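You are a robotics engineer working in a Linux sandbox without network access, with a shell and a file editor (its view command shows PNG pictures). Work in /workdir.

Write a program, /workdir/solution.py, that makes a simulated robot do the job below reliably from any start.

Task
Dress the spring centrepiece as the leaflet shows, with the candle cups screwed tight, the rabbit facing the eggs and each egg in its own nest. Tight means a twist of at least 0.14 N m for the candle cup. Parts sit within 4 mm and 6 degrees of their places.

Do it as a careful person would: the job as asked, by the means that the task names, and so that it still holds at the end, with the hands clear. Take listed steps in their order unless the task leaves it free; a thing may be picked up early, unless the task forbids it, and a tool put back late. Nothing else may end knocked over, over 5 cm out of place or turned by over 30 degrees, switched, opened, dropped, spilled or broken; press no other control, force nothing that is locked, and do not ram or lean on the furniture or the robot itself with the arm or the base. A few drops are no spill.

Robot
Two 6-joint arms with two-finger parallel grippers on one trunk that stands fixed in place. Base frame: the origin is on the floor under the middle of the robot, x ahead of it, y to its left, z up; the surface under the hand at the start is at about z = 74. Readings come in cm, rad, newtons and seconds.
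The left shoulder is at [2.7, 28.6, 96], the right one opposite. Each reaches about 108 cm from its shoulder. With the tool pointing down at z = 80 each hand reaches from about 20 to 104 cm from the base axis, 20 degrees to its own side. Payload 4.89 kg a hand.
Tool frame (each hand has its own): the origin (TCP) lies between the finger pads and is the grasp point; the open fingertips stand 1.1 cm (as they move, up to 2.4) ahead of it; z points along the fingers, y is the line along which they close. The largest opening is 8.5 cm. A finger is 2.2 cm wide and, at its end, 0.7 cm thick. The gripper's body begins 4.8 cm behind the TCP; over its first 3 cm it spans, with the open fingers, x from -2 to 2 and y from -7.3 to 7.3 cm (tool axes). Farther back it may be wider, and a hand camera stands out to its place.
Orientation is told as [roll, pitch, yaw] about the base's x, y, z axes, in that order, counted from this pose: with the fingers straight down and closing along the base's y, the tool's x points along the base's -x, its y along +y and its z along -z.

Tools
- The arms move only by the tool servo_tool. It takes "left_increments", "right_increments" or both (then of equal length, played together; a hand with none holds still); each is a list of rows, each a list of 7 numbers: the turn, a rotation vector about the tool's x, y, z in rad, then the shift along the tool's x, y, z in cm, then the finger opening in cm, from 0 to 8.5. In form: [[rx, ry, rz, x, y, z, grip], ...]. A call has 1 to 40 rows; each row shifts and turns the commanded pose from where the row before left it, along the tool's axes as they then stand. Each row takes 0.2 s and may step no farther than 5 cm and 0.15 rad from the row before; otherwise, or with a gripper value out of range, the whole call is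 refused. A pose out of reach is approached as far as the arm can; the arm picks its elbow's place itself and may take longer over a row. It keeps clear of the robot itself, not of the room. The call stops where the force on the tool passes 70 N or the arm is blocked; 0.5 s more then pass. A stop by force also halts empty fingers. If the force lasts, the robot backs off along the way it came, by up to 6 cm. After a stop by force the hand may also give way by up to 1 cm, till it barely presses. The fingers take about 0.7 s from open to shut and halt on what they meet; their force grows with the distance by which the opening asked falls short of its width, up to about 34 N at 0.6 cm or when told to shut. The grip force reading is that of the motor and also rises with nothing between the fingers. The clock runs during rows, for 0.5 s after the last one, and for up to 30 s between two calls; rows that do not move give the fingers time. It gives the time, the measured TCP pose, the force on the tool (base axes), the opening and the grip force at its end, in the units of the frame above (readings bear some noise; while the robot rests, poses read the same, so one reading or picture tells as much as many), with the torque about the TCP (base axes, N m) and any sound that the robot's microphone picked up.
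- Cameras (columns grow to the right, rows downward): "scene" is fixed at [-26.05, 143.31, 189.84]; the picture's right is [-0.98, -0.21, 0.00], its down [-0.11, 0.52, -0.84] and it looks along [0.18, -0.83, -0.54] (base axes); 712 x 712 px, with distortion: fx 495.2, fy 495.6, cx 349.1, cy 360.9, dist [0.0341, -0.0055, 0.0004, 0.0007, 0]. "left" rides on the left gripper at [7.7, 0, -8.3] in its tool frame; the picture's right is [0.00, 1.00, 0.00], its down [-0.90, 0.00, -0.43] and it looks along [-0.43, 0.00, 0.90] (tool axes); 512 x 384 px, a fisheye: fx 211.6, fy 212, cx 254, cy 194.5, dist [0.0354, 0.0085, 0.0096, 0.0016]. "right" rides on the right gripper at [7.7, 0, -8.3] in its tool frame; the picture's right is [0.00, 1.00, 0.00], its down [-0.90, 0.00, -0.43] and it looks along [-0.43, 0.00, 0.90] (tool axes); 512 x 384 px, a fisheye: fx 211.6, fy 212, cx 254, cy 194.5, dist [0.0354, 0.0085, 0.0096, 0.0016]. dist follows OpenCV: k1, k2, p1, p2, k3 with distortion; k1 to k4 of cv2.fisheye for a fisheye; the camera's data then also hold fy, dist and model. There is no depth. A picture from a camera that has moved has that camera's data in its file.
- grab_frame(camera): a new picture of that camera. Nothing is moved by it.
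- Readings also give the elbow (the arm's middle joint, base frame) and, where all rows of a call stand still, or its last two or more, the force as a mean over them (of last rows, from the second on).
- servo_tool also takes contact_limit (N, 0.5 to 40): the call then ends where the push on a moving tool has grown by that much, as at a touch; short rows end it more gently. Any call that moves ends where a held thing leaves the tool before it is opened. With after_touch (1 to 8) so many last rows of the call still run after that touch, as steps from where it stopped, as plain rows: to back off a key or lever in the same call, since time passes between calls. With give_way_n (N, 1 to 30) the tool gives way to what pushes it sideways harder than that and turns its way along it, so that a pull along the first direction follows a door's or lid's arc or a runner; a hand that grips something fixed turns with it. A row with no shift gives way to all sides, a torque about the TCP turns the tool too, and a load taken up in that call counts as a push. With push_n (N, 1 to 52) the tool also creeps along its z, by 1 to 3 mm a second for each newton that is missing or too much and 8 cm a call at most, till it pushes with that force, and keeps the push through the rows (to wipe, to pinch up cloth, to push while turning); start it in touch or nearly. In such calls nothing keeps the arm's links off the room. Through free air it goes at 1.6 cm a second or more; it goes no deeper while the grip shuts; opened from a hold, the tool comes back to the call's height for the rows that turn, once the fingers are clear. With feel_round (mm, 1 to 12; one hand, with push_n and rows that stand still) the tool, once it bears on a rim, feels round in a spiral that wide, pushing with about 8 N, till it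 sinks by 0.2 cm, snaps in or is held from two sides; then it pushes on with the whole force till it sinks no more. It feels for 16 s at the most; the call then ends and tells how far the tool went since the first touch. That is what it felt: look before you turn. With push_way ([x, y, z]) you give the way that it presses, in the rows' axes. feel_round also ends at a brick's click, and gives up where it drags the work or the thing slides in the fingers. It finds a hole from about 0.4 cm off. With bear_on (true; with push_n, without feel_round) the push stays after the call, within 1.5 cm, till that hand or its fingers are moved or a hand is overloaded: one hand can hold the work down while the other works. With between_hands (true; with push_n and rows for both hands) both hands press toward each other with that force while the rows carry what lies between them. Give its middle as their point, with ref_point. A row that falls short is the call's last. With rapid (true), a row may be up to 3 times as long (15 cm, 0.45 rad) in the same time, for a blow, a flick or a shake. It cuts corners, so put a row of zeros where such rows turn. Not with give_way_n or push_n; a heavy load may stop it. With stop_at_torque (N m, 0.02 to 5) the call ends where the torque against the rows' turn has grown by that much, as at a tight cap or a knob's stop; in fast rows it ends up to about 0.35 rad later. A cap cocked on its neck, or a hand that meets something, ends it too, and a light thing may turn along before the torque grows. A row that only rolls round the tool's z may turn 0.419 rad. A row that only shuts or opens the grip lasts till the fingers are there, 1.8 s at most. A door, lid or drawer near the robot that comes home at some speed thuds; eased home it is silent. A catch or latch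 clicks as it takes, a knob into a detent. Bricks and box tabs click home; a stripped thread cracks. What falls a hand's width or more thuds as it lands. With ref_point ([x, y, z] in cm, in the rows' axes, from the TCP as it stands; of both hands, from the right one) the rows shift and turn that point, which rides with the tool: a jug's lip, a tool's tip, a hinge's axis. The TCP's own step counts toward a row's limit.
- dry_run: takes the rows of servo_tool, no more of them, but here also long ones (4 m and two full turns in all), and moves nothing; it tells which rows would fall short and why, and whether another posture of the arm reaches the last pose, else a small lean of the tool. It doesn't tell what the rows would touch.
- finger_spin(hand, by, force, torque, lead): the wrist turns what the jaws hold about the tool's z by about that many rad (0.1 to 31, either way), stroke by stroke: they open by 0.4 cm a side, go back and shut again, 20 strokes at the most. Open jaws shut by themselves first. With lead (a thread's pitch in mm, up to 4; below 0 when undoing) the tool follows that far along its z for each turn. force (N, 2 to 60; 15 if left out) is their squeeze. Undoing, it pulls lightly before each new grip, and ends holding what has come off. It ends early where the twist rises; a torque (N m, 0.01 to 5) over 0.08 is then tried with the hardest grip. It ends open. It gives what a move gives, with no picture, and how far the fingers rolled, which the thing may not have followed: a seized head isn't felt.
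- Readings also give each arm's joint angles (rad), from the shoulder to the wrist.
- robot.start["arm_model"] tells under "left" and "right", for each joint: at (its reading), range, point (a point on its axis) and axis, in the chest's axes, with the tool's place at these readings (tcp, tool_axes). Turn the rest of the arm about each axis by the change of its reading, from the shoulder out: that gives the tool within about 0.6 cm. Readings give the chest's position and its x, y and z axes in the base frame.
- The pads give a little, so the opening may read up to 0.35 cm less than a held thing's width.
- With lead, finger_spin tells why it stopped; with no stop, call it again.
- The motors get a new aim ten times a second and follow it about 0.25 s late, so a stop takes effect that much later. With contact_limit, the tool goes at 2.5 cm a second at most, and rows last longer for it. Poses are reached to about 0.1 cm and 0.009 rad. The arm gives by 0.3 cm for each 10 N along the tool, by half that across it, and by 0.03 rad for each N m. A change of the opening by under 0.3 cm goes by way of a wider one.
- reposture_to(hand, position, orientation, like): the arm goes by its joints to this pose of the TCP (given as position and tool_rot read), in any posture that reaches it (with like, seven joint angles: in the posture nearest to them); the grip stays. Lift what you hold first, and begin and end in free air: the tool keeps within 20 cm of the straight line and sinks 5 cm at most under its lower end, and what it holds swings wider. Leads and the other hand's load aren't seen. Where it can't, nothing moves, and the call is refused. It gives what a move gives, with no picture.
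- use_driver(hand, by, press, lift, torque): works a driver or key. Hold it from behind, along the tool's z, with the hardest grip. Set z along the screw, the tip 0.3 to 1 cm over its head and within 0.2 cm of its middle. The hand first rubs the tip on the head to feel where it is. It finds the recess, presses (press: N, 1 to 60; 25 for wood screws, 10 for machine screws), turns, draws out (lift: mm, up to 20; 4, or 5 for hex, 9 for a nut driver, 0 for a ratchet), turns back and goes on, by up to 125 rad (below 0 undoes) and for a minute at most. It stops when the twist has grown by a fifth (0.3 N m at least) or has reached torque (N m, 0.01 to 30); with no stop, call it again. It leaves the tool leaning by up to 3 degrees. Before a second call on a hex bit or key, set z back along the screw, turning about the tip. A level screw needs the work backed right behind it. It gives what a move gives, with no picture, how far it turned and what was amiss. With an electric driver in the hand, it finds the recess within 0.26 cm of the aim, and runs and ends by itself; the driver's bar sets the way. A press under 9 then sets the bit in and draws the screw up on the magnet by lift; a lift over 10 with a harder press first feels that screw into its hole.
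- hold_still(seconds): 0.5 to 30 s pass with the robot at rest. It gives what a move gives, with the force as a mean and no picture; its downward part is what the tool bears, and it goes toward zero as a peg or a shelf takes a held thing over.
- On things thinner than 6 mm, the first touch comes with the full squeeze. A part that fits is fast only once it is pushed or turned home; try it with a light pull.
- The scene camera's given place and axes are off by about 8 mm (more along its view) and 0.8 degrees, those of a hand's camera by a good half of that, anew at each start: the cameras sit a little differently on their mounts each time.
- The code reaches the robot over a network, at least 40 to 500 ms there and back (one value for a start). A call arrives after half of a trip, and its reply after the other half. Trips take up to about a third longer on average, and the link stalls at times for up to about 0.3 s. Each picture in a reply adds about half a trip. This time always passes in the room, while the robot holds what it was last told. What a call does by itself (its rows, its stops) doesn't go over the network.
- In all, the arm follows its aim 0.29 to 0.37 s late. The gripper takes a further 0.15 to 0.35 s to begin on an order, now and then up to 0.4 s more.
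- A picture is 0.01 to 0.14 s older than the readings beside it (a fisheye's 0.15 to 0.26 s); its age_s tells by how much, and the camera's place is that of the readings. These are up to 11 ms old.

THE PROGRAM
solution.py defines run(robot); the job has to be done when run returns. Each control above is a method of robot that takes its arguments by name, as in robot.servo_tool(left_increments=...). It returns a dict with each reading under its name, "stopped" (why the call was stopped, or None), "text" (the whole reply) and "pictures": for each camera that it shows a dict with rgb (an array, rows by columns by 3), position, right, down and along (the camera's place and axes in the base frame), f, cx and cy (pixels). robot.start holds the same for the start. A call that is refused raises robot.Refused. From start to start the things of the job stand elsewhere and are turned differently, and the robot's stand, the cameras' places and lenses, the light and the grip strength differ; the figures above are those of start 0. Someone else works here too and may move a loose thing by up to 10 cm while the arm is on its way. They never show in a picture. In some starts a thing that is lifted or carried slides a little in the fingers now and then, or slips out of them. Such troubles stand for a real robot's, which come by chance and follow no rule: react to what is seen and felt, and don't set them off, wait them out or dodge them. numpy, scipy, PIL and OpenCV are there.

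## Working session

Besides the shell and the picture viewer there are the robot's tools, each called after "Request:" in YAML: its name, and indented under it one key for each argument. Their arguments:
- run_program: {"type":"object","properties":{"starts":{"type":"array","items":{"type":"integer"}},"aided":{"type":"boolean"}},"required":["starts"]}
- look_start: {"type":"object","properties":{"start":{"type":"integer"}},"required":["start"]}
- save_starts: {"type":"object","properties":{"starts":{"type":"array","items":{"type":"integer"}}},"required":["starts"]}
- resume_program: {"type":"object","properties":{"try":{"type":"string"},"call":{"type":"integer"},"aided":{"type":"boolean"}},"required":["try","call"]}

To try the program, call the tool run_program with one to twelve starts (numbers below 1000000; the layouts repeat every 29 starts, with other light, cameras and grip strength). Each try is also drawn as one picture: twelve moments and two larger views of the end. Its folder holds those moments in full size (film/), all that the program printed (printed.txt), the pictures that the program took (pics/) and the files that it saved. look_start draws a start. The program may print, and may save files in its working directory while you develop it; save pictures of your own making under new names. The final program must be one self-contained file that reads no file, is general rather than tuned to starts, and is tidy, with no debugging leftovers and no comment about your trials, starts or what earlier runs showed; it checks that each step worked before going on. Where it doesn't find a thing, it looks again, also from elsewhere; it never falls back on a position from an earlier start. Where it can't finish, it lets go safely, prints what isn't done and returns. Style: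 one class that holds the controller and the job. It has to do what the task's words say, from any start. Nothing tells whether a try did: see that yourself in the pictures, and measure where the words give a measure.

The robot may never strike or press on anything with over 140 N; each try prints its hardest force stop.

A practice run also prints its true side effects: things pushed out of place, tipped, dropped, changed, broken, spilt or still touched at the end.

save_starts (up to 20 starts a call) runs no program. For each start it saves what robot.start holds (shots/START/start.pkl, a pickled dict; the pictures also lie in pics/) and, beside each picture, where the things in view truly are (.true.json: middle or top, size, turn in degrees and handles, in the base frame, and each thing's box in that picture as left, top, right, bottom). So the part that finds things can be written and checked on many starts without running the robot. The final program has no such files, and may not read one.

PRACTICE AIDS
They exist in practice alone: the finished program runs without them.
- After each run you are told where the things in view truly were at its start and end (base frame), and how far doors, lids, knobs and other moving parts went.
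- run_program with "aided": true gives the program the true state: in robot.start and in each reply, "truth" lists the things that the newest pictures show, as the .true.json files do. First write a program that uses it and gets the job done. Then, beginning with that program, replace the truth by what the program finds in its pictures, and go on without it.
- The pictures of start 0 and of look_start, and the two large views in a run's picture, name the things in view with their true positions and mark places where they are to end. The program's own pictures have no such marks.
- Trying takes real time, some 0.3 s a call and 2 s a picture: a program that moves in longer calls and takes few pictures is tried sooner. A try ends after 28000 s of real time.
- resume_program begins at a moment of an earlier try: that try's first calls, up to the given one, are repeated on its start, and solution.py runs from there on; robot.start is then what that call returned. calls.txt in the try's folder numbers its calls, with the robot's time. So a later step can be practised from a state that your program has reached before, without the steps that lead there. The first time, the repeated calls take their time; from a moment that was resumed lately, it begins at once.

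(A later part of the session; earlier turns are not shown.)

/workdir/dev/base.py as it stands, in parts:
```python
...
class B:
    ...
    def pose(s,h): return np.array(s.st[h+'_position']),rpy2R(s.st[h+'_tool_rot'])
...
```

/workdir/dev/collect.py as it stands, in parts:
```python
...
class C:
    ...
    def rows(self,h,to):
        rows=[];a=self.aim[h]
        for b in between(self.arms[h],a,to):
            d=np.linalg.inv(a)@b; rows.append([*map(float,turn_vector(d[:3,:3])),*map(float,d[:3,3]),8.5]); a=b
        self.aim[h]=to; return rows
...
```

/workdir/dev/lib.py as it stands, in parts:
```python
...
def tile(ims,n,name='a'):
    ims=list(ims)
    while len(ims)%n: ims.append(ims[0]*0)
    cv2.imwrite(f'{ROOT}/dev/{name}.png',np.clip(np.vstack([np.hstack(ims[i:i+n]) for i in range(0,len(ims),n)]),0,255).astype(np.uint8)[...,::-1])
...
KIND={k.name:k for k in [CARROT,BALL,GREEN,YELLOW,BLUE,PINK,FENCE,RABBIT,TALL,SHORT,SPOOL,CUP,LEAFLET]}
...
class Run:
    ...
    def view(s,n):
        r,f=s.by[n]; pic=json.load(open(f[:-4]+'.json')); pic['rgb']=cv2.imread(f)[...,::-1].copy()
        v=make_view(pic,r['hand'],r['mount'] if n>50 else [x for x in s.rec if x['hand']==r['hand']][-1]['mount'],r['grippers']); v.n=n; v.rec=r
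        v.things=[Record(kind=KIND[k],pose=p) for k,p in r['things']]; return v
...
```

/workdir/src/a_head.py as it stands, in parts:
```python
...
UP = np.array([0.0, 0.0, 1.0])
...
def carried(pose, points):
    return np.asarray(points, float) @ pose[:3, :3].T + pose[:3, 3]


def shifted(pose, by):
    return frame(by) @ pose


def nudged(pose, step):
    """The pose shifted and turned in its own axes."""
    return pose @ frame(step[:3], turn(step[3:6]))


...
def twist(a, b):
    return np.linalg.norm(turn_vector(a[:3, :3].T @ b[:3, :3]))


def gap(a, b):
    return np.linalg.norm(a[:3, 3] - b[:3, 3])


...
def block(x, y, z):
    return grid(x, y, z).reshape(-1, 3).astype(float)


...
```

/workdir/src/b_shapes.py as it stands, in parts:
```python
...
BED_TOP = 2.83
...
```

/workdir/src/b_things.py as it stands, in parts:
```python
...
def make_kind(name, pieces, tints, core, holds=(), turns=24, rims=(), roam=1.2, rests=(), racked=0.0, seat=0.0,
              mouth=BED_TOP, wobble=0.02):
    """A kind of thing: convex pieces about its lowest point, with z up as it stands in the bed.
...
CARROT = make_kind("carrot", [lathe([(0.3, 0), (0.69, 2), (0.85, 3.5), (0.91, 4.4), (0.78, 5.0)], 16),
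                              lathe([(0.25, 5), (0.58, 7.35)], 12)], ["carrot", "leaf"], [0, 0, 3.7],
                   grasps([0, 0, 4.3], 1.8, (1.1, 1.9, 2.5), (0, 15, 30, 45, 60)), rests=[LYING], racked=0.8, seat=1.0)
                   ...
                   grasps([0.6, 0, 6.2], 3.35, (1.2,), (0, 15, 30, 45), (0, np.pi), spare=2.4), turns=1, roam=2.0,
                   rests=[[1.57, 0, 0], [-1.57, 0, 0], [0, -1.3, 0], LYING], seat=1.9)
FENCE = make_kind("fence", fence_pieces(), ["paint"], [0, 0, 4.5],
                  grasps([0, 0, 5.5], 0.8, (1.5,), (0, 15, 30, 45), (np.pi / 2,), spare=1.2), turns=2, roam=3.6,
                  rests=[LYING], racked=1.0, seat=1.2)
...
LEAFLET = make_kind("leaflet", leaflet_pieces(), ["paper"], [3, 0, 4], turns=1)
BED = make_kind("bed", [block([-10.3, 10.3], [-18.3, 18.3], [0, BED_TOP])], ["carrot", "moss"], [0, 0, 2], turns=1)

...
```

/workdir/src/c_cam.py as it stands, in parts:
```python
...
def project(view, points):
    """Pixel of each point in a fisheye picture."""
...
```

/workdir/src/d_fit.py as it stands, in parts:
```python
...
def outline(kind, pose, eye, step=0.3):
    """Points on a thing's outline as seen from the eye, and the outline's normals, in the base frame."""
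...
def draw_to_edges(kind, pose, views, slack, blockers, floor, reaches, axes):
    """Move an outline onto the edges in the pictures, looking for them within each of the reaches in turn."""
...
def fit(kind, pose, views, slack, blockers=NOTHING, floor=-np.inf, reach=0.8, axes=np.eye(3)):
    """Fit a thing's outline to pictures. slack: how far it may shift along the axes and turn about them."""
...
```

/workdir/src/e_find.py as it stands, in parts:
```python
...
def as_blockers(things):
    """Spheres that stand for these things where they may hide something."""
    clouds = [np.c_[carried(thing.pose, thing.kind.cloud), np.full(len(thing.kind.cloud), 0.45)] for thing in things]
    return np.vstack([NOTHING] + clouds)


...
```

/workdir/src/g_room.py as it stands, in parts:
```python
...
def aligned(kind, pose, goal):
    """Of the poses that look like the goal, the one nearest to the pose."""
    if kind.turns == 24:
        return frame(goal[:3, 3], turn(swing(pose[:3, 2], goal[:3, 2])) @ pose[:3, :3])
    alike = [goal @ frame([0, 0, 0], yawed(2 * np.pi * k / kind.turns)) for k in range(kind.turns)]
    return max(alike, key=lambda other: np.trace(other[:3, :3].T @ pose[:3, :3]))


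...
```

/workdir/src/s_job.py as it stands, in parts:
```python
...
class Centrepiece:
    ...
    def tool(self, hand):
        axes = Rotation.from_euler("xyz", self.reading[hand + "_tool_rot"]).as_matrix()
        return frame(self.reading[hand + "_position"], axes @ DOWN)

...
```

View /workdir/dev/a.png

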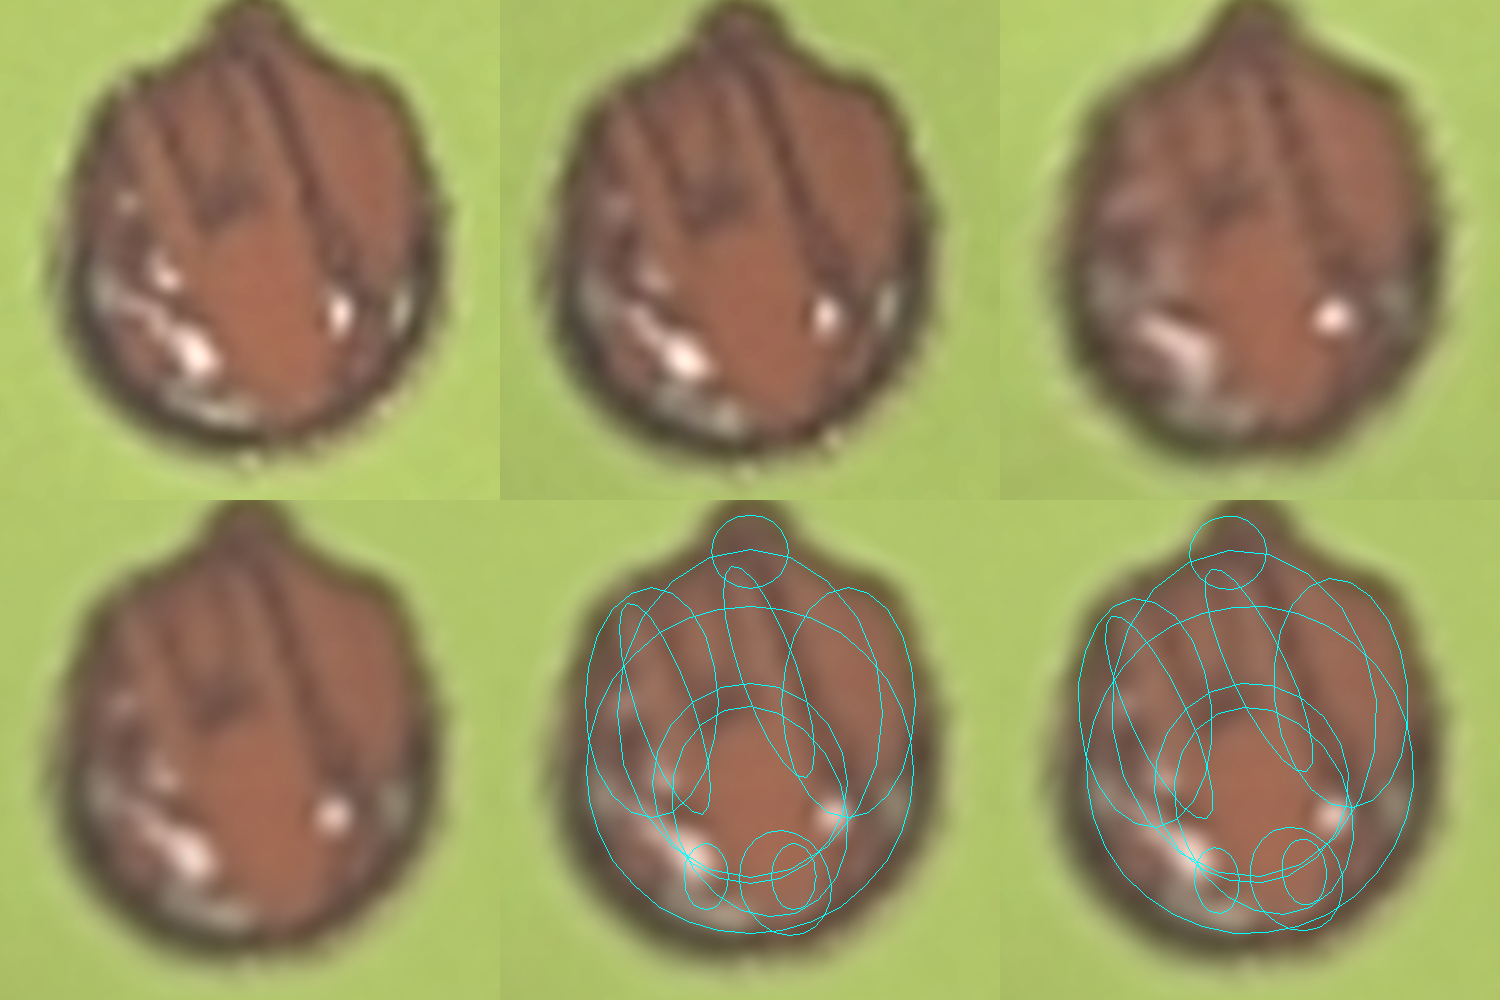

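```bash
cd /workdir && cat > dev/t_nb.py <<'E'
exec(open('/workdir/dev/lib.py').read())
import re
rng=np.random.default_rng(0); rows=[]
for name in sys.argv[1:]:
    R=Run(name); log=open(R.dir+'/log.txt').read()
    for n in [int(x) for x in re.findall(r'\[(\d+) \d+\]   near',log)]:
        v=R.view(n); inb=lambda t:(np.abs(carried(inv(v.rec['bed']),t.pose[:3,3])[:2])<[10,18]).all()
        for t in v.things:
            if t.kind is LEAFLET or inb(t): continue
            d=np.linalg.norm(t.pose[:2,3]-v.tool[:2,3])
            if d>30: continue
            bl=as_blockers([o for o in v.things if o is not t]); out=[]
            for k in range(2):
                a=rng.uniform(0,6.3); P=shifted(t.pose,k*rng.uniform(3,9)*np.array([np.cos(a),np.sin(a),0]))
                f=draw_to_edges(t.kind,P,[v],[.5,.5,.2,.03,.03,.1],bl,v.rec['bed'][2,3]+(BED_TOP if t.kind in(FENCE,CARROT) else -1),(.6,.3,.2),np.eye(3))
                out+=[f.score*max(f.shown,.4)/max(f.shown,1e-3),f.shown]
            rows.append((t.kind.name,name,n,d,*out))
for k in sorted({r[0] for r in rows}):
    a=np.array([r[4] for r in rows if r[0]==k and r[5]>.45]); b=np.array([r[6] for r in rows if r[0]==k and r[7]>.45])
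    if len(a): print(k,len(a),'there',np.sort(a)[:5],'| away',np.sort(b)[::-1][:6],np.median(b))
print([r for r in rows if r[5]>.45 and r[4]<.42])
E
python dev/t_nb.py 015_start3 015_start1
```

```text
blue egg 16 there [0.92 0.93 0.95 0.96 0.96] | away [0.14 0.1  0.1  0.09 0.08 0.07] 0.05990574907243379
boxwood ball 31 there [0.6  0.68 0.71 0.72 0.75] | away [0.19 0.19 0.18 0.17 0.13 0.11] 0.06964010364111965
candle cup 4 there [0.74 0.77 0.8  0.86] | away [0.18 0.16 0.11 0.08 0.01] 0.11284335087377784
carrot 19 there [0.79 0.79 0.8  0.83 0.84] | away [0.57 0.18 0.1  0.1  0.1  0.05] 0.07527803945698178
fence 12 there [0.94 0.95 0.95 0.96 0.97] | away [0.57 0.25 0.18 0.1  0.08 0.07] 0.07007066187449246
green egg 9 there [0.85 0.92 0.94 0.94 0.94] | away [0.23 0.1  0.09 0.07 0.06 0.04] 0.06216639483217391
pink egg 17 there [0.86 0.88 0.93 0.94 0.94] | away [0.21 0.1  0.1  0.1  0.09 0.08] 0.04131231963018789
rabbit 10 there [0.7  0.73 0.75 0.76 0.77] | away [0.25 0.22 0.21 0.19 0.15 0.14] 0.1452540299584174
short candle 12 there [0.55 0.6  0.61 0.68 0.69] | away [0.12 0.08 0.08 0.08 0.04 0.04] 0.03793856015561431
spool 4 there [0.4  0.65 0.65 0.65] | away [0.26 0.16 0.09 0.02] 0.1275345444070822
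tall candle 6 there [0.71 0.74 0.84 0.95 0.97] | away [0.1  0.04 0.03 0.03 0.01] 0.033448129574193734
yellow egg 11 there [0.   0.01 0.05 0.79 0.82] | away [0.11 0.04 0.04 0.03 0.02 0.02] 0.015118473940056418
[('yellow egg', '015_start3', 269, np.float64(17.733657923196553), np.float64(0.010149246837628044), np.float64(1.0), np.float64(0.0012739239875908122), np.float64(0.7692307692307693)), ('yellow egg', '015_start3', 340, np.float64(23.44183696633776), np.float64(0.0460055344888335), np.float64(1.0), np.float64(0.014490595898243402), np.float64(1.0)), ('yellow egg', '015_start3', 362, np.float64(16.165607019376587), np.float64(0.0036976251595858467), np.float64(1.0), np.float64(0.04459766649040462), np.float64(1.0)), ('spool', '015_start1', 299, np.float64(10.914061289971723), np.float64(0.4012529820573299), np.float64(0.8913043478260869), np.float64(0.16065842790972873), np.float64(1.0))]
```

```bash
cd /workdir && cat > dev/t_bd.py <<'E'
exec(open('/workdir/dev/lib.py').read())
V=[]
for name in ['015_start3','015_start1']:
    R=Run(name); ns=[n for n in R.by if n>55]
    V+=[R.view(n) for n in ns[::6]]
for v in V: v.bl=as_blockers(v.things)
def mk(p,tints=("carrot","moss")): return make_kind('bed',[np.vstack([block([-p[0],p[0]],[-p[1],p[1]],[0]),block([-p[0]-p[3],p[0]+p[3]],[-p[1]-p[3],p[1]+p[3]],[p[2]])])],list(tints),[0,0,2],turns=1)
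def sc(p):
    K=mk(p); return np.mean([draw_to_edges(K,v.rec['bed'],[v],[1e-3]*6,v.bl,-9,(.4,),np.eye(3)).merit for v in V])
p=np.array([10.3,18.3,2.83,0]); b=sc(p); print(p,b)
for st in (.2,.1,.05):
    for it in range(2):
        for i in range(4):
            for s in (1,-1):
                while True:
                    q=p.copy(); q[i]+=s*st; c=sc(q)
                    if c>b: p,b=q,c
                    else: break
    print(p,b)
K=mk(p); ims=[]
for v in V[2::8][:6]:
    im=v.rgb.copy(); pts,_=outline(K,v.rec['bed'],v.pose[:3,3],.8)
    for u in project(v,pts): cv2.circle(im,tuple(int(round(x)) for x in u),1,(0,255,255),-1)
    ims.append(im)
tile(ims,3)
E
time python dev/t_bd.py
```

```text
[10.3  18.3   2.83  0.  ] 18.417248654263854
[10.1  18.1   2.83  0.  ] 28.980536545652058
[10.1  18.1   2.93 -0.1 ] 29.723605816137706
[10.1  18.1   2.93 -0.1 ] 29.723605816137706
real	0m51.184s
user	1m21.570s
sys	0m12.079s
```

```bash
cd /workdir && sed -i 's/block(\[-10.3, 10.3\], \[-18.3, 18.3\], \[0, BED_TOP\])/block([-10.05, 10.05], [-18.05, 18.05], [0, BED_TOP])/; s/\[0, -1.3, 0\], LYING\], seat=1.9)/[0, -1.3, 0], LYING], seat=2.03)/' src/b_things.py && cat > dev/t_held.py <<'E'
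exec(open('/workdir/dev/lib.py').read())
import re
def cases(names):
  for name in names:
    R=Run(name); log=open(R.dir+'/log.txt').read()
    for n in [int(x) for x in re.findall(r'\[(\d+) \d+\]   held',log)]:
        vs=[R.view(n-1),R.view(n)]; K=KIND[vs[0].rec['held']]
        c=[(np.linalg.norm(carried(t.pose,K.core)-T[:3,3]),i,h) for i,t in enumerate(vs[0].things) if t.kind is K for h,(T,w) in vs[0].grippers.items()]
        _,i,h=min(c); yield name,n,vs,K,vs[0].things[i].pose,vs[0].grippers[h][0],as_blockers([t for j,t in enumerate(vs[0].things) if j!=i])
def slides(K,pose,tool,vs,bl):
    fitted=lambda pose: fit(K,pose,vs,[.6,.3,.6,.15,.15,.15],bl,axes=tool[:3,:3])
    held=inv(tool)@pose; out=[]
    for angle,down in itertools.product((0,-.3,.3),(0,.9,1.8,2.7)):
        f=fitted(shifted(nudged(tool,[0,0,0,0,angle,0])@held,-down*UP)); f.d=np.linalg.norm(carried(f.pose,K.core)-carried(pose,K.core)); f.a=twist(aligned(K,f.pose,pose),f.pose); out.append(f)
    return out
if __name__=='__main__':
  for name,n,vs,K,pose,tool,bl in cases(sys.argv[1:]):
    t0=time.time(); o=slides(K,pose,tool,vs,bl); b=max(o,key=lambda f:f.merit); dt=time.time()-t0
    far=[f for f in o if np.linalg.norm(carried(f.pose,K.core)-carried(b.pose,K.core))>.4 or twist(aligned(K,f.pose,b.pose),f.pose)>.15]
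    r=max(far,key=lambda f:f.merit) if far else b
    print(name[4:],n,K.name[:8],'first %.2f m%.0f d%.2f | best %.2f m%.0f d%.2f a%.0f | rival %.2f m%.0f d%.1f a%.0f'%(o[0].score,o[0].merit,o[0].d,b.score,b.merit,b.d,np.degrees(b.a),r.score,r.merit,r.d,np.degrees(r.a)),'%.1fs'%dt)
E
python dev/t_held.py 015_start3 015_start1
```

```text
start3 61 candle c first 0.66 m49 d0.12 | best 0.66 m49 d0.12 a4 | rival 0.51 m39 d0.8 a22 4.4s
start3 66 candle c first 0.69 m52 d0.06 | best 0.69 m52 d0.06 a2 | rival 0.57 m40 d0.2 a11 4.4s
start3 93 candle c first 0.70 m56 d0.06 | best 0.70 m56 d0.06 a5 | rival 0.58 m39 d0.2 a7 4.4s
start3 98 candle c first 0.72 m61 d0.01 | best 0.72 m61 d0.01 a0 | rival 0.51 m36 d0.7 a2 4.4s
start3 125 fence first 0.81 m32 d0.09 | best 0.81 m38 d0.74 a1 | rival 0.69 m36 d1.5 a3 1.2s
start3 143 fence first 0.73 m51 d0.43 | best 0.79 m68 d0.60 a1 | rival 0.59 m33 d1.7 a2 1.4s
start3 148 fence first 0.75 m63 d0.15 | best 0.75 m63 d0.15 a1 | rival 0.66 m51 d0.6 a3 1.3s
start3 167 fence first 0.82 m61 d0.08 | best 0.82 m61 d0.08 a1 | rival 0.58 m28 d1.0 a3 1.4s
start3 172 fence first 0.80 m60 d0.04 | best 0.80 m60 d0.04 a0 | rival 0.57 m28 d0.9 a2 1.5s
start3 190 rabbit first 0.70 m36 d0.04 | best 0.70 m36 d0.04 a3 | rival 0.58 m29 d0.6 a14 1.8s
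start3 209 carrot first 0.69 m14 d0.09 | best 0.69 m14 d0.09 a2 | rival 0.62 m11 d0.6 a6 1.0s
start3 226 carrot first 0.63 m12 d0.17 | best 0.63 m12 d0.17 a1 | rival 0.62 m11 d0.7 a3 1.0s
start3 243 carrot first 0.67 m14 d0.09 | best 0.67 m14 d0.09 a3 | rival 0.56 m10 d0.7 a3 1.0s
start3 260 carrot first 0.56 m10 d0.03 | best 0.56 m10 d0.03 a2 | rival 0.53 m8 d0.5 a6 1.0s
start3 279 boxwood  first 0.56 m16 d0.09 | best 0.56 m16 d0.09 a3 | rival 0.50 m12 d0.3 a16 1.0s
start3 284 boxwood  first 0.57 m16 d0.14 | best 0.57 m16 d0.14 a1 | rival 0.50 m13 d0.2 a19 1.1s
start3 302 boxwood  first 0.78 m13 d0.36 | best 0.83 m15 d0.36 a21 | rival 0.74 m13 d1.0 a13 0.8s
start3 307 boxwood  first 0.80 m17 d0.09 | best 0.79 m17 d0.07 a19 | rival 0.80 m17 d0.1 a1 0.8s
start3 325 boxwood  first 0.55 m22 d0.12 | best 0.59 m22 d0.12 a19 | rival 0.55 m22 d0.1 a4 1.0s
start3 330 boxwood  first 0.56 m22 d0.11 | best 0.56 m22 d0.11 a1 | rival 0.53 m20 d0.1 a14 1.1s
start3 348 boxwood  first 0.58 m22 d0.11 | best 0.58 m22 d0.11 a2 | rival 0.59 m20 d0.1 a19 1.2s
start3 353 boxwood  first 0.64 m27 d0.06 | best 0.64 m27 d0.06 a1 | rival 0.59 m21 d0.1 a18 1.1s
start3 371 green eg first 0.49 m9 d0.19 | best 0.49 m9 d0.19 a3 | rival 0.41 m5 d0.9 a10 0.9s
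start3 402 yellow e first 0.57 m9 d0.11 | best 0.59 m10 d0.05 a4 | rival 0.54 m10 d0.8 a9 0.8s
start3 420 blue egg first 0.79 m18 d0.12 | best 0.78 m19 d0.21 a8 | rival 0.72 m16 d0.2 a2 0.8s
start3 438 pink egg first 0.64 m11 d0.14 | best 0.64 m11 d0.14 a2 | rival 0.53 m8 d0.6 a17 0.9s
start3 455 short ca first 0.64 m19 d0.47 | best 0.73 m28 d2.31 a7 | rival 0.78 m23 d2.2 a5 0.9s
start3 460 short ca first 0.51 m14 d0.42 | best 0.83 m35 d2.01 a5 | rival 0.59 m20 d1.1 a1 1.0s
start3 465 short ca first 0.50 m14 d0.26 | best 0.86 m41 d1.67 a5 | rival 0.66 m21 d2.6 a3 1.0s
start3 470 short ca first 0.82 m41 d0.13 | best 0.82 m41 d0.13 a2 | rival 0.65 m28 d0.8 a4 1.0s
start3 488 tall can first 0.90 m58 d0.06 | best 0.90 m58 d0.06 a0 | rival 0.63 m41 d2.0 a0 1.1s
start1 62 candle c first 0.73 m89 d0.04 | best 0.73 m89 d0.04 a2 | rival 0.59 m67 d0.5 a1 4.3s
start1 87 candle c first 0.70 m73 d0.07 | best 0.70 m73 d0.07 a1 | rival 0.61 m62 d0.8 a14 4.5s
start1 113 fence first 0.90 m41 d0.08 | best 0.90 m41 d0.08 a1 | rival 0.76 m33 d0.8 a12 1.5s
start1 118 fence first 0.92 m40 d0.02 | best 0.92 m40 d0.02 a0 | rival 0.72 m36 d1.6 a2 1.4s
start1 136 fence first 0.94 m30 d0.03 | best 0.87 m30 d0.71 a1 | rival 0.94 m30 d0.0 a0 1.4s
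start1 153 fence first 0.94 m26 d0.09 | best 0.82 m27 d1.14 a4 | rival 0.90 m27 d1.0 a9 1.4s
start1 158 fence first 0.93 m30 d0.05 | best 0.93 m30 d0.05 a0 | rival 0.78 m28 d1.6 a2 1.3s
start1 176 rabbit first 0.76 m38 d0.10 | best 0.76 m38 d0.10 a2 | rival 0.50 m20 d1.7 a2 1.9s
start1 194 carrot first 0.73 m18 d0.04 | best 0.73 m18 d0.04 a0 | rival 0.57 m11 d0.6 a4 1.1s
start1 212 carrot first 0.68 m16 d0.17 | best 0.68 m16 d0.17 a2 | rival 0.61 m11 d0.7 a4 1.2s
start1 229 carrot first 0.69 m16 d0.15 | best 0.69 m16 d0.15 a1 | rival 0.53 m7 d1.0 a12 0.9s
start1 246 carrot first 0.57 m11 d0.10 | best 0.57 m11 d0.10 a1 | rival 0.60 m11 d0.6 a3 0.8s
start1 264 boxwood  first 0.63 m22 d0.06 | best 0.63 m22 d0.06 a2 | rival 0.57 m20 d0.2 a14 0.9s
start1 281 boxwood  first 0.78 m34 d0.10 | best 0.78 m34 d0.10 a0 | rival 0.67 m27 d1.0 a13 0.8s
start1 311 boxwood  first 0.61 m19 d0.12 | best 0.61 m19 d0.12 a0 | rival 0.70 m19 d0.1 a18 0.9s
start1 316 boxwood  first 0.63 m20 d0.05 | best 0.69 m20 d0.04 a18 | rival 0.63 m20 d0.0 a3 1.0s
start1 334 boxwood  first 0.63 m25 d0.24 | best 0.63 m25 d0.24 a4 | rival 0.56 m21 d0.3 a13 1.1s
start1 351 boxwood  first 0.70 m34 d0.24 | best 0.70 m34 d0.24 a4 | rival 0.63 m31 d0.3 a10 1.1s
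start1 370 green eg first 0.53 m11 d0.05 | best 0.53 m11 d0.05 a2 | rival 0.40 m5 d0.8 a16 0.9s
start1 388 yellow e first 0.51 m9 d0.17 | best 0.53 m11 d0.25 a8 | rival 0.53 m10 d0.4 a11 0.8s
start1 406 blue egg first 0.66 m17 d0.03 | best 0.66 m17 d0.03 a3 | rival 0.51 m10 d0.5 a10 0.9s
start1 425 pink egg first 0.58 m10 d0.10 | best 0.58 m10 d0.10 a1 | rival 0.53 m8 d0.2 a10 0.8s
start1 443 short ca first 0.87 m41 d0.05 | best 0.88 m42 d0.04 a4 | rival 0.56 m19 d0.2 a11 1.0s
start1 460 tall can first 0.93 m66 d0.07 | best 0.93 m66 d0.07 a2 | rival 0.67 m39 d0.4 a4 1.1s
```

```bash
cd /workdir && cat > dev/t_bd.py <<'E'
exec(open('/workdir/dev/lib.py').read())
exec(open('/workdir/dev/t_held.py').read().split('def slides')[0].split('\n',1)[1])
rng=np.random.default_rng(1); A=[]
for name,n,vs,K,pose,tool,bl in cases(['015_start3','015_start1']):
    bed=vs[0].rec['bed']; bl=as_blockers(vs[0].things); o=[]
    for d in (0,1.5,5):
        a=rng.uniform(0,6.3); P=nudged(bed,[d*np.cos(a),d*np.sin(a),0,0,0,0])
        f=fit(BED,P,vs,[2,2,.001,.001,.001,.1],bl,reach=2.0); o+=[f.score,gap(f.pose,bed)]
    A.append(o+[f.shown])
A=np.array(A); print(np.percentile(A,[0,5,25,50,75,95,100],axis=0))
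E
python dev/t_bd.py
```

```text
[[0.21 0.01 0.21 0.   0.08 2.94 0.33]
 [0.55 0.04 0.3  0.03 0.14 3.96 0.52]
 [0.61 0.07 0.52 0.09 0.22 4.57 0.92]
 [0.65 0.12 0.59 0.18 0.28 4.77 1.08]
 [0.7  0.15 0.67 0.84 0.37 5.01 1.19]
 [0.77 0.34 0.73 1.38 0.5  5.35 1.35]
 [0.84 0.61 0.84 1.87 0.53 6.1  1.44]]
```

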